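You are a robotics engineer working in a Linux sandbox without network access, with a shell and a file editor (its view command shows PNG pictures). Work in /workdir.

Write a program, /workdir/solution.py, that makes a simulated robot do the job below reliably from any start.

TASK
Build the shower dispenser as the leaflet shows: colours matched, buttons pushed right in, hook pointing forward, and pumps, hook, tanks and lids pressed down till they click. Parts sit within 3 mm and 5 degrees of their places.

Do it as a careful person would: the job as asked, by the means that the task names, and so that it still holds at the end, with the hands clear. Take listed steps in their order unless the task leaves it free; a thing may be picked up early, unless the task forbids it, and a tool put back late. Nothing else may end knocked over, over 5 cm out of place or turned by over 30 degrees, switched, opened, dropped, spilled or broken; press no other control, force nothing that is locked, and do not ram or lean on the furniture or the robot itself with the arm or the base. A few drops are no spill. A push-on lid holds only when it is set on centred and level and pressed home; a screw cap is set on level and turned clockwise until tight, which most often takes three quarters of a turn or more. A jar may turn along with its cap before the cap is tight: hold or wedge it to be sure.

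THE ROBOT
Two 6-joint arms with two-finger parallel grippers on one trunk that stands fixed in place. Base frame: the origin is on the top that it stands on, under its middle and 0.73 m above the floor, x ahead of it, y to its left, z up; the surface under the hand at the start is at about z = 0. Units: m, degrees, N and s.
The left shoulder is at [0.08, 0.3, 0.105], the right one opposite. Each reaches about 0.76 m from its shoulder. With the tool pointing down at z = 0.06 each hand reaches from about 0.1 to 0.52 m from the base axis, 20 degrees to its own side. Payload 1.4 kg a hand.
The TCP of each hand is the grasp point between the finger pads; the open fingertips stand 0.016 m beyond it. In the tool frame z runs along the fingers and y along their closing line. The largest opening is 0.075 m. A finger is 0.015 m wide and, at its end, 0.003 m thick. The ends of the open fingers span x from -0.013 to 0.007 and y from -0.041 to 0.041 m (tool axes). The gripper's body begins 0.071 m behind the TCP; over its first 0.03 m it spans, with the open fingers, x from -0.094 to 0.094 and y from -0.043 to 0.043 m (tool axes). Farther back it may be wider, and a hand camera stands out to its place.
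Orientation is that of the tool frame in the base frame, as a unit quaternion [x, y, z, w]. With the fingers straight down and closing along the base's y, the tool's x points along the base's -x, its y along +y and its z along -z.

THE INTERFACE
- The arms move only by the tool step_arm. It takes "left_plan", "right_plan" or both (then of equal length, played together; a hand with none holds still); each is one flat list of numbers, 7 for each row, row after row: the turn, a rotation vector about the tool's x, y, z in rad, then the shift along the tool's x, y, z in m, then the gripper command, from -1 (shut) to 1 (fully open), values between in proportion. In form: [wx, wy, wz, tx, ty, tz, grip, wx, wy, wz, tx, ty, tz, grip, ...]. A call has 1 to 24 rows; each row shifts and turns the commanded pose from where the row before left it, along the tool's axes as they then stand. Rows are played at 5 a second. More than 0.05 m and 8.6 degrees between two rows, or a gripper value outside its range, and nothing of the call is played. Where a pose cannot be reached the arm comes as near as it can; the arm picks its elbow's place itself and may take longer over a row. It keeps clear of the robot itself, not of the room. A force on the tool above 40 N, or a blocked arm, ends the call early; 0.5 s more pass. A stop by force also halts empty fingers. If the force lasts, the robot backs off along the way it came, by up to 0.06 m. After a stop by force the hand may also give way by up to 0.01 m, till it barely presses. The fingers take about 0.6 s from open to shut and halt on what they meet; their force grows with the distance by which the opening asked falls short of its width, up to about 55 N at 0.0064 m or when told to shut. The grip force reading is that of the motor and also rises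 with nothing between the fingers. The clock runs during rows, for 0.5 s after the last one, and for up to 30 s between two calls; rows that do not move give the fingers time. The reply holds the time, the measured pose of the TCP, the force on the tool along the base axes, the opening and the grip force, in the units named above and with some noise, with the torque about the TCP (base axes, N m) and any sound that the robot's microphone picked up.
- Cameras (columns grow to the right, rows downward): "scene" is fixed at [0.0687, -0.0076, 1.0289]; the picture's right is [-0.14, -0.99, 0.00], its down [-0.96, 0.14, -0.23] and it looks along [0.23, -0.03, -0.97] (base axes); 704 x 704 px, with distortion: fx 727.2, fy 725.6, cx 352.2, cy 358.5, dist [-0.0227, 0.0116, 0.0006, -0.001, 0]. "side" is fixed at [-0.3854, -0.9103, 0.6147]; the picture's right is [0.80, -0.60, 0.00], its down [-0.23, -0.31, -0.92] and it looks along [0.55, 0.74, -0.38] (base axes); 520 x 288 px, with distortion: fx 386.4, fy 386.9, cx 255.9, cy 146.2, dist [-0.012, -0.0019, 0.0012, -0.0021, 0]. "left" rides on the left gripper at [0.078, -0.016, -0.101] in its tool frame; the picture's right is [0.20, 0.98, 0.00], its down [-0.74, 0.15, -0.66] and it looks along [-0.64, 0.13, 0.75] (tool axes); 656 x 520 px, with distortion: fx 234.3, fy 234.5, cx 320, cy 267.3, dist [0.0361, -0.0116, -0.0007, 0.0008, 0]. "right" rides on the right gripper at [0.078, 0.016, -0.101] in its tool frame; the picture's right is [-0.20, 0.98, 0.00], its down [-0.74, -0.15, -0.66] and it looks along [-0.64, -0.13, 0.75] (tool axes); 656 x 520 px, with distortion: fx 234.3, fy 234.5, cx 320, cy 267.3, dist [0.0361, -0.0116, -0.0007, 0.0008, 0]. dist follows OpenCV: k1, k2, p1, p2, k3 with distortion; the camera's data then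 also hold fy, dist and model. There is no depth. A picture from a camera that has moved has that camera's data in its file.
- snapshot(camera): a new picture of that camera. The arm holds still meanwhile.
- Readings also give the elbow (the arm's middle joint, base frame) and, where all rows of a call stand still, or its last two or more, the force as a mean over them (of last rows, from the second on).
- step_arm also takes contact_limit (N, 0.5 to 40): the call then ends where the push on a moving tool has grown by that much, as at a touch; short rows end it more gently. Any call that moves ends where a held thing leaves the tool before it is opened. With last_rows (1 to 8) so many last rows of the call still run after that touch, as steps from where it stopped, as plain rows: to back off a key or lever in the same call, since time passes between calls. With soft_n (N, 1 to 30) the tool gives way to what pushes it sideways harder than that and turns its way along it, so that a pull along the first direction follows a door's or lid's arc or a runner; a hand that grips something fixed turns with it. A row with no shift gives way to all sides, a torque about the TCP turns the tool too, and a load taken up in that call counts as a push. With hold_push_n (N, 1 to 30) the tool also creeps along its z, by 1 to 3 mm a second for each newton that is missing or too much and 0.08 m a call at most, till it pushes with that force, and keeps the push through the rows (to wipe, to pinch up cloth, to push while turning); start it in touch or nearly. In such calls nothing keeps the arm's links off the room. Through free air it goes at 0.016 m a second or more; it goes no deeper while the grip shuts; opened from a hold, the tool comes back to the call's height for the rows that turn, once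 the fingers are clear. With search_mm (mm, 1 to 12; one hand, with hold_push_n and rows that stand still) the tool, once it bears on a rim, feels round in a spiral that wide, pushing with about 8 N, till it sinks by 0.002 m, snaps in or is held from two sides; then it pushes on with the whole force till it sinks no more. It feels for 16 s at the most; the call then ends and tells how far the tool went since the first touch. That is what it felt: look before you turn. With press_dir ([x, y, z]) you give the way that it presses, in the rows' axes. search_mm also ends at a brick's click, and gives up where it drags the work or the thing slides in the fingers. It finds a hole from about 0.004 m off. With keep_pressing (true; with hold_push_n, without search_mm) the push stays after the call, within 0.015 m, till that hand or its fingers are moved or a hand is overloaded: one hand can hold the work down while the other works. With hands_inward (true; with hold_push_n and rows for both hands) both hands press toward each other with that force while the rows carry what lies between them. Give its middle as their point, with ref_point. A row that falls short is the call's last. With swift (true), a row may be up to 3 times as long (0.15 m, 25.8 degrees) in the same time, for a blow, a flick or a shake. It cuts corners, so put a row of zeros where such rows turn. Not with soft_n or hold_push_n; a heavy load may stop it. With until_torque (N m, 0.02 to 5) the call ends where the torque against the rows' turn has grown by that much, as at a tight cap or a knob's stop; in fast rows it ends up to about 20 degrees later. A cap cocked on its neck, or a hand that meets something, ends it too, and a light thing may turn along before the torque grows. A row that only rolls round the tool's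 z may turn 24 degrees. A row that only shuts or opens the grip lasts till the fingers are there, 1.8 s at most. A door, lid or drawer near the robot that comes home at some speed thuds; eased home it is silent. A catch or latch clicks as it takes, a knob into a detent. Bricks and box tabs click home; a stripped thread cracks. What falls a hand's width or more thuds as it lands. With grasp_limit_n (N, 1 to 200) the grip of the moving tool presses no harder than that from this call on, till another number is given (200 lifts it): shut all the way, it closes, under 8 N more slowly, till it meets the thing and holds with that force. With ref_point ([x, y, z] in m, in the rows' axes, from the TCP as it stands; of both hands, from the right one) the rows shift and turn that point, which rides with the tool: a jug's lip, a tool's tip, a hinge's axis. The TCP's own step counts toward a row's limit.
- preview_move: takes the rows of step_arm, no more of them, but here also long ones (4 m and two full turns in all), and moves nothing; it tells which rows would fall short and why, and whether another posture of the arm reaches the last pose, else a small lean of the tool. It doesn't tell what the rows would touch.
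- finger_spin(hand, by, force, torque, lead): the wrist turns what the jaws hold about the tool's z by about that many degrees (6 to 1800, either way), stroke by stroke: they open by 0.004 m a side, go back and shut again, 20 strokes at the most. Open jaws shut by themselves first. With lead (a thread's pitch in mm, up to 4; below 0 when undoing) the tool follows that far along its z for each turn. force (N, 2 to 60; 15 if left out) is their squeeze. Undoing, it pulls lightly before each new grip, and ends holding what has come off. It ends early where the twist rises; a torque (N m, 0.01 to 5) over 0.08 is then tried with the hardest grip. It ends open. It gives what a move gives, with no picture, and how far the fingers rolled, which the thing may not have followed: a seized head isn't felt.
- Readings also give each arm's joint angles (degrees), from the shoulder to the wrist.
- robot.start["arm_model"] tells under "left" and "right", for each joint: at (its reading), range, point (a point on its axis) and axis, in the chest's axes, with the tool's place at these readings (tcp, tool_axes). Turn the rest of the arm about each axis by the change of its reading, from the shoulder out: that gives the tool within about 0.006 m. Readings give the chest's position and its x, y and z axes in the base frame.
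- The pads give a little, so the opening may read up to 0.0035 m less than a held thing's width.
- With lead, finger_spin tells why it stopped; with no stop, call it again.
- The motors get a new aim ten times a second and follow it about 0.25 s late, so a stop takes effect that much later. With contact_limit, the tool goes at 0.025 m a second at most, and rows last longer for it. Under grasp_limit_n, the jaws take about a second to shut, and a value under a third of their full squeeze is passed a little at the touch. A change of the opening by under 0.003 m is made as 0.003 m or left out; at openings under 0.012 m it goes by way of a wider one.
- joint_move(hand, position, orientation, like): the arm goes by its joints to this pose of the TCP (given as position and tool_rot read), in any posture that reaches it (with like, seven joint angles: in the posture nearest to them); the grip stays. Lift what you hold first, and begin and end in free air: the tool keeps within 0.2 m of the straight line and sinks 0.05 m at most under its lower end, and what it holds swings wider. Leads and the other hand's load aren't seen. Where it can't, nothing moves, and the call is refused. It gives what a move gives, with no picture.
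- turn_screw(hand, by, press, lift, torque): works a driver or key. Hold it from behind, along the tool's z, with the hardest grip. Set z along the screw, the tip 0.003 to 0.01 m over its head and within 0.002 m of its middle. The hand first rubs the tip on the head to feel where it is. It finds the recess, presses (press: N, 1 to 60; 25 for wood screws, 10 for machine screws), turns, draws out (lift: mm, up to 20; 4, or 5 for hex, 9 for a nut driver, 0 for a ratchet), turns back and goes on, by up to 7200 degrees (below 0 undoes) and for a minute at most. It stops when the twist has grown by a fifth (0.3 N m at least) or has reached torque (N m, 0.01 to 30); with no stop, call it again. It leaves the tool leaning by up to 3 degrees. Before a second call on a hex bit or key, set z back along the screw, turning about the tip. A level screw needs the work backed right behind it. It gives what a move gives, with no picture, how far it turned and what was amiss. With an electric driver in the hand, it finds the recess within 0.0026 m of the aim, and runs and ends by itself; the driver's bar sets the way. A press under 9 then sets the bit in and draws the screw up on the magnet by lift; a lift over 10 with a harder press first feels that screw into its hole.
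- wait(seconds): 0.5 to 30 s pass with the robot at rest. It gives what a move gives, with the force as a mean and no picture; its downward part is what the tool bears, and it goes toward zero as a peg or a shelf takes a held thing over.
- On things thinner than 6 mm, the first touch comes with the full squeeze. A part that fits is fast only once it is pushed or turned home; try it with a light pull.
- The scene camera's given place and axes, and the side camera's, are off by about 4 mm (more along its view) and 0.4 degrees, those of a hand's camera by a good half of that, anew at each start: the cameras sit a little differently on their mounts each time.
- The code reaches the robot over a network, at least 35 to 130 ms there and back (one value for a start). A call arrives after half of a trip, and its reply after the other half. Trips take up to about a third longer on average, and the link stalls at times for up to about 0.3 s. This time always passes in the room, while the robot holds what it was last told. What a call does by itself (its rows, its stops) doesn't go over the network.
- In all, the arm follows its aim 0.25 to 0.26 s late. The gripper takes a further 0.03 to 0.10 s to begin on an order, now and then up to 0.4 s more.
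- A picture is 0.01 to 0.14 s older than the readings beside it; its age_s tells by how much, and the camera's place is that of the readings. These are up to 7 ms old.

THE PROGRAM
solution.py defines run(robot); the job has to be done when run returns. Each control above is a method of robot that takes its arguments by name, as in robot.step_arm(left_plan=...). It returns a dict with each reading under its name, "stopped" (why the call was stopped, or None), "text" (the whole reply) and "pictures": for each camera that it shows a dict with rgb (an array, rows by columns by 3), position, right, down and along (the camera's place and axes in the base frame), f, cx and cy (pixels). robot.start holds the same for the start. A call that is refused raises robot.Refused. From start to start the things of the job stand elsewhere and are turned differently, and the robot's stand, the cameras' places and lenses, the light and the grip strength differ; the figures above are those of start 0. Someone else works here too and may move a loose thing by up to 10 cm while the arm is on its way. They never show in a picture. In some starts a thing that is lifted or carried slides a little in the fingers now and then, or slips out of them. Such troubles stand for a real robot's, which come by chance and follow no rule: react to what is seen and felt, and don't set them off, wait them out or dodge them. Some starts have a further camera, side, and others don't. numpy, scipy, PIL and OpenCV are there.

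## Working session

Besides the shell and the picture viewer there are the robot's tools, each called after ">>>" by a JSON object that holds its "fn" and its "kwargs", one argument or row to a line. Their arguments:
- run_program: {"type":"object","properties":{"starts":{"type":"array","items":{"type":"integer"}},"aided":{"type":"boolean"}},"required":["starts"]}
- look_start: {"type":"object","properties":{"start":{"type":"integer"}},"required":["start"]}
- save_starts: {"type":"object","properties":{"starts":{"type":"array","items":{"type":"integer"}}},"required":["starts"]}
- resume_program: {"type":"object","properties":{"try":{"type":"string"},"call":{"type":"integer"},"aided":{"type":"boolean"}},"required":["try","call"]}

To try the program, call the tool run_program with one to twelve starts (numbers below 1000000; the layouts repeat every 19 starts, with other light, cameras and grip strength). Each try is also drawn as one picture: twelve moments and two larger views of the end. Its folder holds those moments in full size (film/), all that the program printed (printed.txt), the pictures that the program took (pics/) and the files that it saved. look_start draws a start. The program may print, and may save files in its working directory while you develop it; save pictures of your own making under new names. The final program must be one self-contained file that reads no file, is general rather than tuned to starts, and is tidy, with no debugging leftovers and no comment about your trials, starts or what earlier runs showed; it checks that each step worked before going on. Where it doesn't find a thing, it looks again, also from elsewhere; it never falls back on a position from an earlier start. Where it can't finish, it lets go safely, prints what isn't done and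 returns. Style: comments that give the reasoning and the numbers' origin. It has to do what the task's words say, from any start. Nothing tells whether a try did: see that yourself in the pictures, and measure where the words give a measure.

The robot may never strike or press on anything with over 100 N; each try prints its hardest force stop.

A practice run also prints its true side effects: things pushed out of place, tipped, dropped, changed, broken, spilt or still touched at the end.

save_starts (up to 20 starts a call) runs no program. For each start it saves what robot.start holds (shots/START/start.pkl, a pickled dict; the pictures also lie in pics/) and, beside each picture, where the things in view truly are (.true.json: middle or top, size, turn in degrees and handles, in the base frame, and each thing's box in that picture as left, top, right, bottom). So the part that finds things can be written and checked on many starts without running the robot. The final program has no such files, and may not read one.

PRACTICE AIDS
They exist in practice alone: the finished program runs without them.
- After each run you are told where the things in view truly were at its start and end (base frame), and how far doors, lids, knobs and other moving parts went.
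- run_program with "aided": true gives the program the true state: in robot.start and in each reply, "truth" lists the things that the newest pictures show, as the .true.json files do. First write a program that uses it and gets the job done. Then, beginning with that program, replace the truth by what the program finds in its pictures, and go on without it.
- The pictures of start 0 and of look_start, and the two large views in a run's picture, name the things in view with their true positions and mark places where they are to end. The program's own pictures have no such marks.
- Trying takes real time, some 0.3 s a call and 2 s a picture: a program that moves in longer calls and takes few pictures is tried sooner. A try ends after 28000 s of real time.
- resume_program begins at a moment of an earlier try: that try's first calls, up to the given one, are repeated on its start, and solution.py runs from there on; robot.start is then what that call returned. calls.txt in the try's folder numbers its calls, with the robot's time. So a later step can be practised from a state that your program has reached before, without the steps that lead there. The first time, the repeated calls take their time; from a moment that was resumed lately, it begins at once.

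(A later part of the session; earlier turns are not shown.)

```bash
cd /workdir; cat src/e_kit.py src/f_bench.py
```

```text
# --------------------------------------------------------------------------
# The kit: how each kind of part can lie, can be held, and goes in.
# --------------------------------------------------------------------------

PAD = 10 * MM  # the spot of the pads that is put on a part, along the tool's z
UPRIGHT, ON_BACK, UPSIDE_DOWN = about(Y, np.array([0, 90, 180]) * DEG)
ON_LEFT, ON_RIGHT = about(X, np.array([-90, 90]) * DEG)
FLIPS = spin(np.pi * np.array([0 * X, X, Y, Z]))  # the turns after which a box fills the same room


class Kind:
    """Lengths are given in mm, and turns in degrees.

    boxes:  corners of the boxes that the part fills, its main one first
    twins:  the turns that leave it the same
    rests:  how it can lie, each with the turn about z after which that repeats
    usual:  how many of these, from the first, it is usually found in
    grips:  closing axis, point between the pads, and a cost for being less good
    seat:   its middle when home, in the body's frame, with y counted from its column
    way:    the direction in which it goes in
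    travel: how far it goes in
    entries: the ways to put it in, the best first: how much of its travel it goes in
            the fingers, and the points by which it comes, counted back from the mouth
    stays:  how far it must be in to stay when it is let go
    slack:  how far beside its seat the play and the chamfers still guide it in
    """

    def __init__(self, name, shape, boxes, twins, rests, usual, grips,
                 seat, way, travel, entries, stays, slack):
        self.name, self.shape, self.twins, self.rests, self.usual = name, shape, twins, rests, usual
        self.boxes = [box(*corners) for corners in boxes]
        self.half, self.way = self.boxes[0][1], way
        self.seat, self.travel = np.multiply(seat, MM), travel * MM
        self.stays, self.slack = stays * MM, slack * MM
        self.entries = [(depth * MM, np.multiply(lead, MM)) for depth, lead in entries]
        self.nose = way * (abs(way) @ self.half)  # the middle of the end that goes in first
        self.balls = np.vstack([self.fill(*one) for one in self.boxes])
        holds, known = [], np.zeros((0, 4, 4))
        for axis, point, cost in grips:
            facing = rigid(np.array([np.cross(axis, np.roll(axis, 1)), axis, np.roll(axis, 1)]).T)
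            width = 2 * self.half @ abs(axis)
            for angle in np.arange(0, 360, 10) * DEG:
                grasp = shift(np.multiply(point, MM)) @ facing @ about(Y, angle) @ shift(-PAD * Z)
                gaps = box_gaps(carry(grasp, hand_points(width + 2 * MM)), HAND_BALLS[:, 3], self.boxes)
                if gaps.min() > 0.5 * MM and (abs(known - grasp).max((1, 2)) > 1e-4).all():
                    holds.append((grasp, width, cost))
                    known = np.vstack([known, twins @ grasp])
        self.grasps, self.widths, self.costs = (np.array(column) for column in zip(*holds))

    @staticmethod
    def fill(pose, half):
        """Balls that fill a box."""
        count = np.ceil(half / (14 * MM))
        middles = np.array(list(itertools.product(*((2 * np.arange(n) + 1) / n - 1 for n in count))))
        return np.c_[carry(pose, middles * half), np.full(len(middles), 0.85 * length(half / count))]

    def lying(self, rest, period, step):
        """It rests this way at the origin, turned in steps."""
        height = self.half @ abs(rest[2, :3])
        return shift(height * Z) @ about(Z, np.arange(0, period, step) * DEG) @ rest


def turns(count):
    return about(Z, np.arange(count) * 2 * np.pi / count)


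PUMP = Kind("pump", lambda _: pump_shape(), [([-12, -12, -23], [12, 12, 23])], turns(24),
            rests=[(ON_BACK, 360), (UPRIGHT, 1)], usual=2,
            grips=[(X, (0, 0, 0), 0), (Z, (0, 0, 0), 0.5), (-Z, (0, 0, 0), 0.5)],
            seat=(HOLE_X, 0, 55), way=-Z, travel=30, entries=[(10, [(0, 0, 25)])], stays=5, slack=2)
BUTTON = Kind("button", button_shape, [([-19, -18, -11], [19, 18, 11])], FLIPS,
              rests=[(UPRIGHT, 180), (ON_BACK, 180), (ON_LEFT, 180)], usual=1,
              grips=[(Y, (-12, 0, 0), 0), (Y, (-14, 0, 5), 0.6), (Y, (-16, 0, 8), 1.5),
                     (X, (0, 0, 0), 0), (Z, (0, 0, 0), 0.1)],
              seat=(-37.5, 0, WINDOW_Z - 0.4), way=X, travel=22, stays=11.5, slack=1.7,
              entries=[(depth, [(-back, 0, 0), (-back, 0, 25)]) for depth, back in ((19, 17), (16, 10), (14, 9))])
HOOK = Kind("hook", lambda _: hook_shape(),
            [([-12, -8, -22], [12, 8, 22]), ([-33, -3, 9], [-12, 3, 15]), ([-37, -3, 9], [-28, 3, 25])],
            turns(1), rests=[(ON_LEFT, 360), (ON_RIGHT, 360), (UPRIGHT, 360), (ON_BACK, 360)], usual=3,
            grips=[(way * axis, point, cost) for way in (1, -1) for axis, point, cost in
                   ((Y, (0, 0, 8), 0), (X, (0, 3, -3), 0.1), (X, (0, -3, -3), 0.1), (Z, (2, 0, 0), 0.2))],
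            seat=(SLOT[0], SLOT[1], 60), way=-Z, travel=24, entries=[(8, [(0, 0, 25)])], stays=4, slack=1.5)
TANK = Kind("tank", tank_shape, [([-27, -27, -47.5], [27, 27, 47.5])], turns(4),
            rests=[(ON_BACK, 360), (UPRIGHT, 90), (UPSIDE_DOWN, 90)], usual=2,
            grips=[(X, (0, 0, z), cost) for z, cost in ((-28, 0.2), (-8, 0.05), (12, 0), (32, 0.05))],
            seat=(HOLE_X, 0, DECK + 47.5), way=-Z, travel=16, stays=8, slack=4,
            entries=[(16, [(-12, 0, 8), (-65, 0, 12)])])
LID = Kind("lid", lid_shape, [([-27, -27, -9], [27, 27, 9])], turns(4),
           rests=[(UPRIGHT, 90)], usual=1,
           grips=[(X, (0, 0, 6), 0)],
           seat=(HOLE_X, 0, DECK + 98), way=-Z, travel=6, entries=[(4, [(0, 0, 22)])], stays=2, slack=2.3)
STEPS = (PUMP, BUTTON, HOOK, TANK, LID)  # the leaflet's order; its step 1 stands in the jig


class Part:
    def __init__(self, kind, colour=None):
        self.kind, self.colour, self.shape = kind, colour, kind.shape(colour)
        self.name = f"{colour} {kind.name}" if colour else kind.name
        self.pose = None     # None while it is held or not found
        self.seat = None     # the seat that it has been put into
        self.home = self.held = False
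        self.bias = 0        # how much better a button must look turned by 90 degrees to be believed so
        self.attempts = self.presses = 0

    def arrive(self):
        self.home, self.pose = True, self.seat

    def boxes(self):
        return [(self.pose @ pose, half) for pose, half in self.kind.boxes]

    def corners(self):
        return carry(self.pose, self.shape.corners)


# --------------------------------------------------------------------------
# The bench: where everything is, as far as the pictures have shown it.
# --------------------------------------------------------------------------

BODY, LEAFLET = body_shape(), leaflet_shape()
LEAFLET_LEAN = about(Y, 30 * DEG)
BOARD = ([-136, -347, 0], [144, 373, BOARD_TOP])
# The scene camera's pole, which leans back from its foot, and the arms' feet and columns.
POLE = [box([-50, -50, 0], [50, 50, 45]), box([-40, -40, 0], [40, 40, 110]),
        box([-30, -30, 0], [30, 30, 700], shift(0.08 * Z) @ about(Y, -25 * DEG))]
STANDS = [box([x0, 300 * side - wide, 0], [x1, 300 * side + wide, z]) for side in (1, -1)
          for x0, x1, wide, z in ((18, 102, 112, 52), (22, 98, 38, 100))]
LEVEL = spread([0.3, 0.3, 4], [3, 3, 0.3])  # how unsure a part is that lies flat,
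TIPPED = spread([7, 7, 4], [3, 3, 4])       # and one that may lean on something
FOUND = 0.42                                # true fits score 0.5 to 0.9, false ones under 0.35
FAINT = 0.28                                # enough, in glare or blur, where a part is expected


def box_corners(pose, half):
    return carry(pose, block(-half, half))


class Bench:
    def __init__(self):
        self.body, self.leaflet, self.clutter = None, None, []
        self.ghosts = []  # kinds and places that a close look has shown to be empty
        self.parts = [Part(PUMP) for _ in COLOURS] + [Part(HOOK)] + [
            Part(kind, colour) for kind in (BUTTON, TANK, LID) for colour in COLOURS]

    # ----- What is where

    def of(self, kind):
        return [part for part in self.parts if part.kind is kind]

    def others(self, *without):
        return [part for part in self.parts if part.pose is not None and part not in without]

    def ground(self):
        return [box([-500, -900, -50], [900, 900, 0]), box(*BOARD, self.body)]

    def fixtures(self):
        body = [([FRONT, -111, 0], [40.5, 111, DECK]), ([36.5, -85, 0], [40.5, 107, PLATE_TOP]),
                ([-52, 88, 0], [53, 122, 20]), ([-52, -122, 0], [53, -88, 20])]  # the last two: its jig
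        if self.leaflet is None:  # then all that is behind the board is kept clear
            leaflet = box([0, -400, 0], [150, 400, 304], self.body @ shift(0.16 * X) @ LEAFLET_LEAN)
        else:
            leaflet = box([0, -210, 0], [150, 210, 304], self.leaflet)
        return [box(*corners, self.body) for corners in body] + [leaflet] + POLE + STANDS + self.clutter

    def obstacles(self, *without):
        """Every box, the table and the board first."""
        return self.ground() + self.fixtures() + [one for part in self.others(*without)
                                                  for one in part.boxes()]

    def solids(self, *without):
        """What may hide a part."""
        return placed(BODY, self.body) + [one for part in self.others(*without)
                                          for one in placed(part.shape, part.pose)]

    def height(self, points):
        """Of the ground under these points."""
        local = carry(inverse(self.body), np.atleast_2d(points))[:, :2] / MM
        return ((local > BOARD[0][:2]) & (local < BOARD[1][:2])).all(1) * BOARD_TOP * MM

    def seats(self, part):
        """The free places where this part belongs."""
        columns = [BAY[part.colour]] if part.colour else BAY.values() if part.kind is PUMP else [0]
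        seats = [self.body @ shift(part.kind.seat + y * MM * Y) for y in columns]
        taken = [other.seat for other in self.parts if other.seat is not None and other is not part]
        return [seat for seat in seats if not any(np.allclose(seat, one) for one in taken)]

    # ----- Finding things

    def find_body(self, view):
        """Its pink stripe is tried on every pink patch of about that size."""
        stripe, fits = np.array([-29.5, BAY["pink"], DECK]) * MM, []
        for points, area in view.blobs("pink", stripe[2], np.ones(view.size[::-1], np.uint8)):
            if 200 < area / MM ** 2 < 1200:
                poses = shift(points.mean(0)) @ turns(120) @ shift(-stripe)
                fits += [fit([view], BODY, pose, spread([0.1, 0.1, 2], [4, 4, 3]))
                         for pose in sweep(view, BODY, poses, (6 * MM, 6 * MM))[:1]]
        best = max(fits, key=lambda one: one.score, default=None)
        if best is not None and best.score > FOUND:
            heading = np.arctan2(best.pose[1, 0], best.pose[0, 0])
            self.body = shift(best.pose[:3, 3] * [1, 1, 0]) @ about(Z, heading)
        return self.body is not None

    def locate(self, view, sigma, frame):
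        """Correct a view's pose by the body and the parts that are home in it."""
        home = [part for part in self.parts if part.home]
        shape = BODY.joined((part.shape, inverse(self.body) @ part.pose) for part in home)
        rest = [one for part in self.others(*home) for one in placed(part.shape, part.pose)]
        return fit([view], shape, self.body, sigma, frame, rest)

    def find_surroundings(self, view):
        """The leaflet, somewhere behind the board, and the cloth beside it."""
        poses = self.body @ shift(0.18 * X) @ about(Z, np.arange(-24, 25, 2) * DEG) @ LEAFLET_LEAN
        fits = [fit([view], LEAFLET, pose, spread([0.1, 0.5, 1.5], [5, 5, 0.3]), solids=self.solids())
                for pose in sweep(view, LEAFLET, poses, (0.06, 0.18), self.solids())[:2]]
        best = max(fits, key=lambda one: one.score, default=None)
        if best is not None and best.score > 0.3:
            self.leaflet = best.pose
        for points, area in view.blobs("yellow", 0.025, self.work_area(view)):
            if area > 0.06 ** 2:
                middle, size, angle = cv2.minAreaRect(points[:, :2].astype(np.float32))
                # Its ragged, soft fringe may be brushed; the heap is up to 7 cm high.
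                self.clutter.append((shift([*middle, 0.03]) @ about(Z, angle * DEG),
                                     np.r_[np.multiply(size, 0.4), 0.03]))

    def work_area(self, view):
        middle = self.body[1, 3]
        return view.outline(block([0.03, middle - 0.62, 0], [0.68, middle + 0.62, 0.001]))

    def unexplained(self, view):
        """The pixels of the work area that no known thing covers."""
        known = [box_corners(*one) for one in self.fixtures()[:2] + STANDS]
        known += [part.corners() for part in self.others()]
        if self.leaflet is not None:
            known.append(carry(self.leaflet, LEAFLET.corners))
        covered = np.max([view.outline(corners) for corners in known], 0)
        return self.work_area(view) & (1 - cv2.dilate(covered, np.ones((3, 3), np.uint8)))

    def lay(self, view, part, pose):
        """Move a pose along the line of sight until the part just touches the ground."""
        ray = pose[:3, 3] - view.pose[:3, 3]
        points = carry(pose, np.vstack([part.shape.points, part.shape.corners]))
        return shift(ray * (self.height(points) - points[:, 2]).max() / min(ray[2], -0.03)) @ pose

    def level(self, view, part, guess):
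        """The pose nearest to a guess in which a part lies flat, along the line of sight."""
        kind = part.kind
        ups = np.array([rest[2, :3] @ twin[:3, :3].T for rest, _ in kind.rests for twin in kind.twins])
        up = guess[:3, :3] @ ups[(ups @ guess[2, :3]).argmax()]
        righting = spin(unit(np.cross(up, Z)) * np.arccos(min(up[2], 1)))
        flat = shift(guess[:3, 3]) @ righting @ rigid(guess[:3, :3])
        rise = self.height(flat[:3, 3])[0] - carry(flat, part.shape.corners)[:, 2].min()
        ray = flat[:3, 3] - view.pose[:3, 3]
        return shift(ray * rise / min(ray[2], -0.03)) @ flat

    def over_edge(self, part, pose):
        """The way off the board, if a part lies across its edge or within 6 mm outside it."""
        beyond = (carry(inverse(self.body) @ pose, part.shape.corners)[:, None, :2] / MM
                  - np.array(BOARD)[:, :2]) * [[-1], [1]]
        if beyond.max() > 0 and beyond.max((1, 2)).min() < 6:
            return self.body[:3, :3] @ [-X, -Y, X, Y][beyond.max(0).argmax()]

    def may_lean(self, part, pose):
        balls = part.kind.balls
        touching = box_gaps(carry(pose, balls[:, :3]), balls[:, 3], self.obstacles(part)[2:]).min() < 0
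        return touching or self.over_edge(part, pose) is not None

    def refit(self, view, part, guess):
        """Fit a loose part near a guess: lying flat, unless leaning explains it better."""
        solids, level = self.solids(part), self.level(view, part, guess)
        flat = fit([view], part.shape, level, LEVEL, solids=solids)
        if part.kind in (PUMP, HOOK, TANK):  # most of their edges fit just as well the wrong way round
            support = [view.support(part.shape, flat.pose @ flip, solids) for flip in FLIPS]
            if max(support) > support[0] + 4:
                flip = FLIPS[np.argmax(support)]
                guess, level = guess @ flip, flat.pose @ flip
                flat = fit([view], part.shape, level, LEVEL, solids=solids)
        if not self.may_lean(part, flat.pose):
            return flat
        starts, outward = [guess], self.over_edge(part, flat.pose)
        if outward is not None:
            tilts = about(np.cross(Z, outward), np.array([10, 20, 30]) * DEG)
            starts += [self.lay(view, part, shift(flat.pose[:3, 3]) @ tilt @ rigid(flat.pose[:3, :3]))
                       for tilt in tilts]
        rough = (fit([view], part.shape, start, TIPPED, solids=solids) for start in starts)
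        tipped = max((fit([view], part.shape, self.lay(view, part, one.pose), spread(2, [1.5, 1.5, 0.7]), solids=solids)
                      for one in rough), key=lambda one: one.merit)
        # A part across the board's edge is as likely to lean as not, and one that leant will still do so.
        lead = -0.03 if apart(level, guess)[1] > 6 * DEG else 0.12 if outward is None else 0.03
        return tipped if tipped.score > flat.score + lead else flat

    def mistrust(self, part, pose):
        """What is taken off a fit's score where such a part has been sought in vain."""
        return 0.15 * sum(name == part.kind.name and length(place - pose[:3, 3]) < 0.02
                          for name, place in self.ghosts)

    def in_seat(self, view, part, seat):
        """The best fit of a part anywhere along its way into a seat."""
        kind, out = part.kind, -seat[:3, :3] @ part.kind.way
        if kind is HOOK:  # chrome on the white deck has no look of its own
            view.blind = np.ones_like(view.blind)
        sigma, solids = spread(1.5, 0.6 + 3 * abs(kind.way)), self.solids(part)
        return max((fit([view], part.shape, shift(out * proud) @ seat, sigma, solids=solids)
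                    for proud in np.arange(0, kind.travel, 5 * MM)), key=lambda one: one.merit)

    def candidates(self, view, part, allowed):
        """Fits of a part to the unexplained patches of its colour, likeliest first."""
        kind, solids, fits = part.kind, self.solids(part), []
        look = part.colour or ("black" if kind is PUMP else "grey")
        face = np.prod(np.sort(2 * kind.half)[1:])
        # Pale wood is nearly grey, so patches of the hook must be grey beyond doubt.
        for points, area in view.blobs(look, BOARD_TOP * MM + kind.half.min(), allowed,
                                       0.75 if kind is HOOK else 0.5):
            if not 0.08 < area / face < 6:
                continue
            span = np.minimum(np.ptp(points[:, :2], axis=0) / 3 + kind.half.max() / 2, 0.055)
            under = self.height(points.mean(0))[0]
            for number, (rest, period) in enumerate(kind.rests):
                poses = kind.lying(rest, period, 10)
                spot = view.at_height(view.project(points.mean(0)), under + poses[0, 2, 3])[0]
                for pose in sweep(view, part.shape, shift([*spot[:2], under]) @ poses, span, solids)[:2]:
                    found = fit([view], part.shape, pose, LEVEL, solids=solids)
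                    found.score -= 0.05 * (number >= kind.usual) + self.mistrust(part, found.pose)
                    fits.append(found)
        return sorted(fits, key=lambda one: -one.merit)

    def find_parts(self, view):
        """Look for the parts that have no place. Large ones go first and hide their pixels."""
        tried = {}
        for part in sorted(self.parts, key=lambda part: -part.kind.half.prod()):
            if part.pose is not None or part.held:
                continue
            allowed = self.unexplained(view)
            if part.name not in tried:
                tried[part.name] = self.candidates(view, part, allowed)
            fits = [one for one in tried[part.name] if one.count > 12
                    and sample(allowed, view.project(one.pose[None, None, :3, 3])).all()]
            fits = [self.refit(view, part, one.pose) for one in fits[:3] if one.merit >= 0.7 * fits[0].merit]
            best = max(fits, key=lambda one: one.merit, default=None)
            if best is not None and best.score - self.mistrust(part, best.pose) > FOUND and best.merit > 8:
                part.pose = best.pose
            part.debug = [round(one.score, 2) for one in fits]

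    def review(self, view, close):
        """Check the loose parts in plain sight. Returns those that are nowhere in this view."""
        doubtful = []
        for part in [part for part in self.others() if part.seat is None]:
            sight = view.sees(carry(part.pose, part.shape.points), self.solids(part)).mean()
            if sight < 0.6 or close and length(part.pose[:3, 3] - view.pose[:3, 3]) > 0.28:
                continue
            found = self.refit(view, part, part.pose)
            if close and part.kind is BUTTON:  # only from close by can its 38 mm be told from its 36 mm
                turned = self.refit(view, part, part.pose @ turns(4)[1])
                if turned.score > found.score + part.bias:
                    found = turned
                part.bias = max(part.bias, 0.08)
            part.debug = found.score
            if found.score > FAINT and (close or apart(found.pose, part.pose)[0] > 5 * MM):
                part.pose = found.pose
            if found.score < FOUND:
                doubtful.append((part, part.pose, found.score))
                part.pose = None
        self.find_parts(view)
        doubtful = [(part, pose, score) for part, pose, score in doubtful if part.pose is None]
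        for part, pose, _ in doubtful:
            part.pose = pose
        return [part for part, _, score in doubtful if score <= FAINT]
```

```bash
cd /workdir; cat src/g_arm.py src/h_plan.py
```

```text
# --------------------------------------------------------------------------
# Driving an arm whose joints have friction and whose readings are off.
# --------------------------------------------------------------------------

READY = np.array([0, -10, 75, 75, 0, 0]) * DEG
PLAY = np.array([0.25, 0.6, 0.5, 0.6, 0.55, 0.38]) * DEG  # friction stops a joint so far short
BACKLASH = np.array([0.17, 0, 0, 0, 0, 0]) * DEG          # the base trails its motor by this
# What the readings may be off by: each joint, the base's place, and each joint
# once more for the part that changes with the posture.
ERRORS = np.r_[np.array([2, 2, 2, 3, 3, 4]) * DEG, np.array([9, 9, 3]) * MM, np.full(6, 0.25 * DEG)]
SQUEEZE = 60  # N; in a lighter grip the parts swivel at a touch
UPPER_ARM_BOXES = [box([-46, -46, -30], [46, 46, 0]), box([-34, -28, 0], [34, 28, 264])]


class Trouble(Exception):
    """A step went wrong: the job looks again and plans anew."""


class Arm:
    """Joint angles q are those of the readings; poses are true ones, in the bench's frame."""

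    def __init__(self, robot, hand):
        self.robot, self.hand = robot, hand
        self.stand = np.array([0.06, 0.3 * SIDE[hand], 0.105])
        self.parked = READY + [100 * DEG * SIDE[hand], 0, 0, 0, 0, 0]
        self.clicks, self.shunned = 0, np.zeros((0, 6))  # heard so far; postures that it failed to reach
        self.take(robot.start)
        self.mount = inverse(forward(self.stand, self.q)) @ given_pose(robot.start["pictures"][hand])
        self.errors, self.doubt, self.seen_at = np.zeros(15), np.diag(ERRORS ** 2), self.q
        self.aim, self.wanted = self.q.copy(), self.q.copy()  # as commanded, and as meant
        self.way, self.play, self.sag = np.zeros(6), PLAY.copy(), np.zeros(6)
        self.opening, self.neighbour = FULL_GAP, []  # the latter: boxes round the other arm, parked
        # What it holds, how wide that is, the tool's pose in that part's frame, and where it took it.
        self.part = self.width = self.grasp = self.taken_at = None

    # ----- Where it is

    def take(self, reply):
        def read(name):
            return reply[f"{self.hand}_{name}"]
        turn = Rotation.from_quat(read("tool_rot")).as_matrix()
        self.q = solve(self.stand, rigid(turn, read("position")))
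        self.gap, self.force = read("finger_gap"), np.array(read("wrist_force"))
        self.clicks += any(sound in reply["text"] for sound in ("snap", "click"))

    @property
    def base(self):
        return self.stand + self.errors[6:9]

    @property
    def offset(self):
        return self.errors[:6] + self.errors[9:]

    def tool(self):
        return forward(self.base, self.q + self.offset - BACKLASH * self.way)

    def solve(self, poses):
        return solve(self.base, poses) - self.offset

    def is_parked(self):
        return abs(self.wanted - self.parked).max() < DEG

    def load(self):
        """The balls of what it holds, in the tool frame."""
        if self.part is None:
            return NO_LOAD
        balls = self.part.kind.balls
        return np.c_[carry(inverse(self.grasp), balls[:, :3]), balls[:, 3]]

    def gaps(self, q, gap, boxes, load=NO_LOAD):
        """Between the arm, with a load, and each box; last, its own upper arm."""
        load = np.vstack([load, [*self.mount[:3, 3], CAMERA_RADIUS]])
        points, radii = arm_balls(self.base, q + self.offset, gap, load)
        front = len(HAND_BALLS) + len(load)
        upper = links(self.base, q + self.offset)[0]
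        own = box_gaps(carry(inverse(upper), points[..., :front, :]), radii[:front], UPPER_ARM_BOXES)
        return np.concatenate([box_gaps(points, radii, boxes), own.min(-1, keepdims=True)], -1)

    def outline(self, q):
        """Boxes round this arm, for the other one to keep clear of."""
        upper, fore, _, tool = links(self.base, q + self.offset)
        return [box([-50, -50, -40], [50, 50, 310], upper), box([-50, -50, 0], [50, 50, 330], fore),
                box([-100, -60, -210], [100, 60, 20], tool)]

    # ----- Learning its errors (a Kalman filter)

    def slopes(self):
        """The tool's twist for a change of each error."""
        joints = jacobian(self.q + self.offset)
        return np.hstack([joints, np.vstack([np.zeros((3, 3)), self.tool()[:3, :3].T]), joints])

    def uncertainty(self):
        """Of the tool's pose. What was learnt of another posture fades within some 25 degrees."""
        keep = np.r_[np.ones(9), np.full(6, np.exp(-length(self.q - self.seen_at) / (25 * DEG)))]
        self.errors, self.seen_at = self.errors * keep, self.q
        self.doubt = self.doubt * np.outer(keep, keep) + np.diag((1 - keep ** 2) * ERRORS ** 2)
        return np.sqrt(np.diag(self.slopes() @ self.doubt @ self.slopes().T))

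    def learn(self, tool, weight):
        """Take in where a picture puts the tool."""
        # Edge samples err alike, so the fit is half as sure as it reckons.
        noise = 4 * np.linalg.inv(weight + np.diag(spread(20, 100) ** -2.0)) + np.diag(spread(0.03, 0.1) ** 2)
        before = self.errors
        for _ in range(3):
            slopes = self.slopes()
            gain = self.doubt @ slopes.T @ np.linalg.inv(slopes @ self.doubt @ slopes.T + noise)
            miss = untwist(inverse(self.tool()) @ tool) + slopes @ (self.errors - before)
            self.errors = before + gain @ miss
        self.doubt = self.doubt - gain @ slopes @ self.doubt

    # ----- Moving

    def send(self, aims, **options):
        """Play commanded joint angles as rows."""
        chain = [self.aim]
        for aim in aims:  # rows may be 0.05 m and 8.6 degrees long
            far, turn = apart(forward(self.stand, chain[-1]), forward(self.stand, aim))
            chain += list(np.linspace(chain[-1], aim, int(max(far / 0.046, turn / (8 * DEG))) + 2)[1:])
        poses = forward(self.stand, chain)
        rows = np.c_[untwist(inverse(poses[:-1]) @ poses[1:]),
                     np.full(len(chain) - 1, 2 * self.opening / FULL_GAP - 1)]
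        for first in range(0, len(rows), 24):
            plan = {f"{self.hand}_plan": rows[first:first + 24].ravel().tolist()}
            reply = self.robot.step_arm(**plan, **options)
            self.take(reply)
            self.aim = chain[min(first + 24, len(rows))]
            if reply["stopped"] or "out of reach" in reply["text"]:
                self.give_up(f"was stopped ({reply['stopped'] or 'out of reach'})")

    def give_up(self, why):
        """Aim where the arm stands. Rows are relative, so only joint_move can make sure of that."""
        self.shunned = np.vstack([self.shunned, self.wanted])
        self.aim, self.wanted, self.sag = self.q.copy(), self.q.copy(), np.zeros(6)
        pose = forward(self.stand, self.q)
        with contextlib.suppress(self.robot.Refused):
            self.take(self.robot.joint_move(hand=self.hand, position=pose[:3, 3].tolist(),
                                            orientation=Rotation.from_matrix(pose[:3, :3]).as_quat().tolist()))
        raise Trouble(f"the {self.hand} arm {why}")

    def follow(self, path):
        """Lead each joint by its play, the way it is going, so that it keeps to the path."""
        aims = []
        for q in list(path) + [path[-1]]:
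            self.way = np.clip(self.way + (q - self.wanted) / (0.15 * DEG), -1, 1)
            self.wanted = q
            aims.append(q + self.sag + self.way * (self.play + BACKLASH))
        self.send(aims)

    def shortfall(self):
        """Of each joint after a move through free air, from which its play is learnt."""
        miss = self.wanted + BACKLASH * self.way - self.q
        if abs(miss + self.sag).max() > 3 * DEG:
            self.give_up("is held up")
        self.play = np.clip(self.play + 0.12 * miss * self.way, PLAY / 2, PLAY * 2.5)
        return miss

    def travel(self, waypoints):
        """Straight in the joints, halting at each corner, as the arm lags by a row or more."""
        path, self.sag = [], np.zeros(6)
        for a, b in zip([self.wanted, *waypoints], waypoints):
            poses = forward(self.stand, np.linspace(a, b, 11))
            far, turn = apart(poses[:-1], poses[1:])
            count = int(10 * max(far.max() / 0.03, turn.max() / (6.5 * DEG))) + 3
            share = np.linspace(0, 1, count + 1)[1:, None]
            path += list(a + (b - a) * (share + share ** 2 * (3 - 2 * share)) / 2) + [b]
        self.follow(path)
        self.shortfall()

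    def aimed(self):
        return forward(self.base, self.wanted + self.offset)

    def line(self, start, goal, step):
        """Joint angles along a straight move of the tool."""
        six = untwist(inverse(start) @ goal)
        count = int(max(length(six[3:]) / step, length(six[:3]) / (3 * DEG))) + 1
        path = self.solve(start @ twist(np.linspace(0, 1, count + 1)[:, None] * six))
        if limit_gap(path).min() < -1.5 * DEG:
            raise Trouble(f"the {self.hand} arm cannot reach along a straight move")
        return path

    def glide(self, goal, step=8 * MM):
        self.follow(self.line(self.aimed(), goal, step)[1:])

    def aside(self, goal, axis, point):
        """By how much a point of the tool is beside its place, seen along an axis."""
        return across((carry(self.tool(), point[None]) - carry(goal, point[None]))[0], axis)

    def settle(self, goal, back, axis, point, within):
        """Come to a pose from `back` of it, again and again until a point is well in line.

        A joint at rest sticks and then jumps, so small corrections fail. A run-up that
        takes every joint the same way each time ends within some 0.7 mm, and can be aimed.
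        """
        for tries in range(8):
            path = self.line(shift(back) @ goal, goal, 5 * MM)
            last = path[-1] - path[-2]
            way = np.where(abs(last) > 0.1 * DEG, np.sign(last), np.where(self.way < 0, -1, 1))
            lazy = abs(path[-1] - path[0]) < 0.7 * DEG
            start = np.where(lazy, path[-1] - 0.7 * DEG * way, path[0])
            lead_in = self.line(self.aimed(), shift(back) @ goal, 8 * MM)
            self.follow([*lead_in[1:-1], start, start, *np.where(lazy, path[-1], path)])
            self.sag += self.shortfall() / (1.5 + tries / 2)
            if self.aside(goal, axis, point) < within * (1 + tries / 8):
                break

    def bear(self, goal, way, point, force):
        """Push with a point of the tool, from as far as it has got on its line to a goal.

        A command set deeper would bend the soft wrist and push sideways. Leading each
        joint by its share of the load keeps the tool straight and the force true.
        Returns how far beyond the goal the tool has got.
        """
        def beyond():
            return (self.tool()[:3, 3] - goal[:3, 3]) @ way

        self.wanted = self.line(self.aimed(), shift(way * (beyond() + MM)) @ goal, 1)[-1]
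        lead = leads(self.wanted + self.offset, point, force)
        aim = self.wanted + self.sag + lead * min(1, MOST_LEAD / abs(lead).max())
        self.send([*np.linspace(self.aim, aim, 4)[1:], aim, aim])
        return beyond()

    def ease(self):
        """Take the push off where the tool stands."""
        self.wanted, self.sag = self.q.copy(), np.zeros(6)
        self.send(np.linspace(self.aim, self.wanted, 4)[1:])

    def set_fingers(self, gap):
        """With a limit, even one above their full force, the fingers shut gently."""
        self.opening = np.clip(gap, 0, FULL_GAP)
        self.send([self.aim] * (5 if gap else 8), grasp_limit_n=SQUEEZE)


# --------------------------------------------------------------------------
# Planning: which hand takes a part how, and whether it is set down on the way.
# --------------------------------------------------------------------------

OPENING = 7 * MM  # the least by which the fingers open beyond a part
REGRASP = 1.5     # the cost of setting a part down; a plain, roomy grasp costs about 0.3
FIRM, LIGHT = 36, 6  # N, as commanded: for most catches, and for a button, which only slides
TIPS = block([-7, -3, 16], [6, 3, 16]) * MM  # corners of the shut fingers' end


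def effort(arm, tools, path, gap, boxes):
    """What it costs to take each tool pose through shifts (steps x poses x 3); inf if it can't be."""
    q = arm.solve(shift(path) @ tools)
    margin, cost = limit_gap(q).min(0), np.full(len(tools), np.inf)
    ok = margin > 2 * DEG
    if ok.any():
        gaps = arm.gaps(q[:, ok], np.broadcast_to(gap, ok.shape)[ok], boxes + arm.neighbour).min(0)
        # The ground's height is surer than the places of things, so it may come nearer.
        ground, things = gaps[:, :2].min(1), gaps[:, 2:].min(1)
        lean = np.arccos(np.clip(-tools[ok, 2, 2], -1, 1))
        failed = length(q[:, ok, None] - arm.shunned).min(0)
        # The robot itself may stop a hand 1.5 cm before it would touch its own arm.
        total = (2 * np.exp(-margin[ok] / (6 * DEG)) + 0.6 * (lean / (60 * DEG)) ** 2
                 + 1.5 * np.exp(-abs(ground) / (2 * MM)) + 3 * np.exp(-abs(things) / (3 * MM))
                 + 3 * np.exp(-abs(gaps[:, -1]) / (12 * MM)) + 2 * np.exp(-failed / (20 * DEG)).sum(1))
        cost[ok] = np.where(np.minimum(ground, things) > 0.3 * MM, total, np.inf)
    return cost


def nearby(boxes, point):
    """The ground, and the boxes that a hand at this point, or its arm, could touch."""
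    gaps = box_gaps(point[None], 0, boxes)
    return [one for k, (one, gap) in enumerate(zip(boxes, gaps))
            if k < 2 or gap < 0.16 or box_corners(*one)[:, 2].max() > 0.09]


class Station:
    """A pose in which a part is taken up or let go: on the ground, or part way into a seat."""

    def __init__(self, kind, pose, boxes, entry=None):
        self.kind, self.seat, self.pose = kind, None, pose
        self.out, self.lead = Z, np.zeros((0, 3))
        self.ahead = 0  # the cost of using it, and of what is still to come after it
        if entry is not None:
            self.seat, self.out, self.ahead = pose, -pose[:3, :3] @ kind.way, 2 * entry
            self.depth, lead = kind.entries[entry]
            self.pose = shift(self.out * (kind.travel - self.depth)) @ pose
            self.lead = self.out * self.depth + lead @ pose[:3, :3].T
        self.boxes = nearby(boxes, pose[:3, 3])

    def clear(self, tools):
        """How far a tool must draw back for its fingertips to be 25 mm clear of the part."""
        top = max((box_corners(self.pose @ pose, half) @ self.out).max() for pose, half in self.kind.boxes)
        return np.maximum(top - (carry(tools, TIPS) @ self.out).min(-1) + 25 * MM, 35 * MM)

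    def options(self, arm, grasps, widths):
        """Tool poses and their costs, for each grasp and each twin of the part's pose."""
        tools = self.pose @ self.kind.twins @ grasps[:, None]
        # No finger gets under a part, so the fingers close within 20 degrees of level.
        some = (abs(tools[..., 2, 1]) < 0.35) & (tools[..., 2, 2] < 0.1)
        cost = np.full(some.shape, np.inf)
        if some.any():
            back = np.linspace(0, self.clear(tools[some]), 4)[..., None] * self.out
            path = np.vstack([back, self.lead[:, None] + 0 * back[:1]])
            gap = np.broadcast_to(widths[:, None] + OPENING, some.shape)[some]
            cost[some] = effort(arm, tools[some], path, gap, self.boxes)
        if self.seat is not None:
            # A camera is least sure along its line of sight, so that should run the way in.
            sight = unit((tools @ arm.mount)[..., :3, 3] - self.pose[:3, 3])
            cost += (between(sight, self.out) / (60 * DEG)) ** 2 * 2.2 * MM / self.kind.slack
        return tools, cost

    def costs(self, arms):
        """For each arm and each of the kind's grasps."""
        return np.array([self.options(arm, self.kind.grasps, self.kind.widths)[1].min(1) for arm in arms])

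    def opening(self, arm, tool, width):
        """The gap that leaves the fingers as much room inside as outside, up to 12 mm."""
        q = arm.solve(shift(np.linspace(0, self.clear(tool), 4)[:, None] * self.out) @ tool)
        gaps = np.minimum(width + np.arange(OPENING, 25 * MM, MM), FULL_GAP)
        outside = arm.gaps(q[:, None] + np.zeros((len(gaps), 6)), gaps, self.boxes)
        sound = outside[..., :2].min((0, 2)) > outside[:, 0, :2].min() - 0.5 * MM
        return gaps[(np.minimum(outside[..., 2:].min((0, 2)), (gaps - width) / 2) * sound).argmax()]


class Plan:
    """The cheapest ways for a part to its seat, straight or by free places on the board.

    Given boxes to keep free, the part is only to be laid aside, anywhere outside them.
    Given another part to ignore, the plan is for when that one has gone.
    """

    def __init__(self, bench, arms, part, keep_free=None, ignore=None):
        self.bench, self.arms, self.part, self.kind = bench, arms, part, part.kind
        self.boxes, self.stages = bench.obstacles(part, ignore), []
        self.keep_free, self.without = keep_free, (part, ignore)
        if keep_free is None:
            self.goals = [Station(self.kind, seat, self.boxes, entry) for seat in bench.seats(part)
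                          for entry in range(len(self.kind.entries))]
        else:
            self.goals = list(self.places(keep_free, self.kind.rests[:self.kind.usual]))
        # For each arm and grasp, the cost from holding the part to having it at a goal.
        self.held = np.full((len(arms), len(self.kind.grasps)), np.inf)
        for goal in self.goals:
            self.held = np.minimum(self.held, goal.costs(arms) + goal.ahead)

    def places(self, keep_free, rests):
        """Stations at eight roomy spots on the board. Near the body, a hand's place is surest."""
        boxes, balls = self.boxes[2:] + keep_free, self.kind.balls
        grid = np.mgrid[-110:125:10, -320:350:10, 20:21].reshape(3, -1).T
        edge = np.minimum(grid - BOARD[0], BOARD[1] - grid)[:, :2].min(1) * MM
        spots = carry(self.bench.body, grid * MM)
        room = np.minimum(box_gaps(spots[:, None], 0, boxes).min(-1), edge + 20 * MM)
        room = np.minimum(room, 0.07) - 0.03 * length(grid) * MM
        for _ in range(8):
            spot, remote = spots[room.argmax()], length(grid[room.argmax()]) / 330
            room[length(spots - spot) < 0.09] = -1
            for rest, period in rests:
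                for pose in shift([*spot[:2], BOARD_TOP * MM]) @ self.kind.lying(rest, period, 30):
                    middles = carry(pose, balls[:, :3])
                    if self.bench.height(middles).all() and box_gaps(middles, balls[:, 3], boxes).min() > 8 * MM:
                        station = Station(self.kind, pose, self.boxes)
                        station.ahead = remote ** 2
                        yield station

    def widen(self):
        """Also allow for setting the part down, up to three times."""
        if self.stages:
            return
        self.stages = list(self.places([], self.kind.rests))
        costs = np.array([stage.costs(self.arms) for stage in self.stages]).reshape(-1, *self.held.shape)
        own = REGRASP + np.array([stage.ahead for stage in self.stages])
        for _ in range(3):
            ahead = own + (costs + self.kind.costs + self.held).min((1, 2))
            self.held = np.minimum(self.held, (costs + ahead[:, None, None]).min(0, initial=np.inf))
        for stage, cost in zip(self.stages, ahead):
            stage.ahead = cost

    def pick(self, near=None):
        """The best way to take the part: cost, arm, tool pose, grasp number and station."""
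        here = Station(self.kind, self.part.pose, self.bench.obstacles(*self.without))
        tools, costs = (np.array(column) for column in zip(*[
            here.options(arm, self.kind.grasps, self.kind.widths) for arm in self.arms]))
        if near is not None:  # a hand that is there already is worth something
            turn = apart(near.tool(), tools[self.arms.index(near)])[1]
            costs[self.arms.index(near)] -= 0.6 * (turn < 15 * DEG)
        if (costs.min(2) + self.held).min() > REGRASP + 1:
            self.widen()
        costs = costs + (self.kind.costs + self.held)[..., None]
        best = np.unravel_index(costs.argmin(), costs.shape)
        return costs[best], self.arms[best[0]], tools[best], best[1], here

    def place(self, arm):
        """The station that the part goes to, as it truly lies in the hand; at worst, back."""
        for _ in range(2):
            stations = self.goals + self.stages
            costs = np.array([station.options(arm, arm.grasp[None], np.array([arm.width]))[1][0]
                              + min(station.ahead, 50) for station in stations])
            if np.isfinite(costs).any():
                number, twin = np.unravel_index(costs.argmin(), costs.shape)
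                arm.grasp = self.kind.twins[twin] @ arm.grasp
                return stations[number]
            self.widen()
        return Station(self.kind, arm.taken_at @ inverse(arm.grasp), self.boxes)


class Push:
    """The best pose of an arm at the end of pushing a part home, and the point that pushes."""

    def __init__(self, arm, kind, seat, boxes):
        self.arm, self.way = arm, seat[:3, :3] @ kind.way
        # The body stands loose in its jig. A push on a button that slants down by over
        # 11 degrees passes under the jig's back lip, and does not tip the body over it.
        self.direction = unit(self.way - 0.27 * Z)
        self.width = 2 * kind.half[0] if kind is TANK else 0
        if self.width:  # a tank is open above, so it is pushed by its walls
            tools = (seat @ kind.twins[:, None] @ kind.grasps).reshape(-1, 4, 4)
            tools = tools[(tools[:, 2, 2] < -0.5) & (tools[:, 2, 3] > seat[2, 3] + 15 * MM)]
            spot, self.gap = seat[:3, 3], self.width + OPENING
            self.rise = (spot[2] + kind.half[2] - tools[:, 2, 3].min()) + 30 * MM
        else:
            yaw, lean, roll = np.mgrid[0:360:20, 0:75:5, 0:360:30].reshape(3, -1) * DEG
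            tools = about(Z, yaw) @ about(Y, np.pi - lean) @ about(Z, roll - yaw)
            tools = tools[between(tools[:, :3, 2], self.way) < (88 if kind is BUTTON else 58) * DEG]
            spot, self.gap = carry(seat, -kind.nose[None])[0], 0
            self.rise = kind.travel - kind.entries[-1][0] + 25 * MM
            # The corner or edge of the tips that leads is put on the spot.
            corners = carry(tools, TIPS)
            depth = corners @ self.way
            weight = np.exp((depth - depth.max(1, keepdims=True)) / (0.7 * MM))
            leading = (corners * weight[..., None]).sum(1) / weight.sum(1, keepdims=True)
            tools = shift(spot - leading - self.way * (depth.max(1) - leading @ self.way)[:, None]) @ tools
            balls = carry(inverse(seat) @ tools, hand_points(0))  # nothing else may touch first
            tools = tools[box_gaps(balls, HAND_BALLS[:, 3], kind.boxes).min(1) > -MM]
        slant = between(tools[:, :3, 2], self.way)
        path = np.linspace(-self.rise, 0, 4)[:, None, None] * self.way + np.zeros((len(tools), 3))
        cost = effort(arm, tools, path, self.gap, nearby(boxes, spot)) + (slant / (60 * DEG)) ** 2
        points, ok = carry(inverse(tools), spot[None])[:, 0], np.isfinite(cost)
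        if ok.any():
            q = arm.solve(tools[ok])
            lead = leads(q + arm.offset, points[ok], self.direction * (LIGHT if kind is BUTTON else FIRM))
            cost[ok] += 2 * (abs(lead).max(1) / MOST_LEAD) ** 3 + 3 * (limit_gap(q + lead) < 0)
        self.cost, self.tool, self.point = cost.min(), tools[cost.argmin()], points[cost.argmin()]

    def before(self, distance):
        return shift(-distance * self.way) @ self.tool
```

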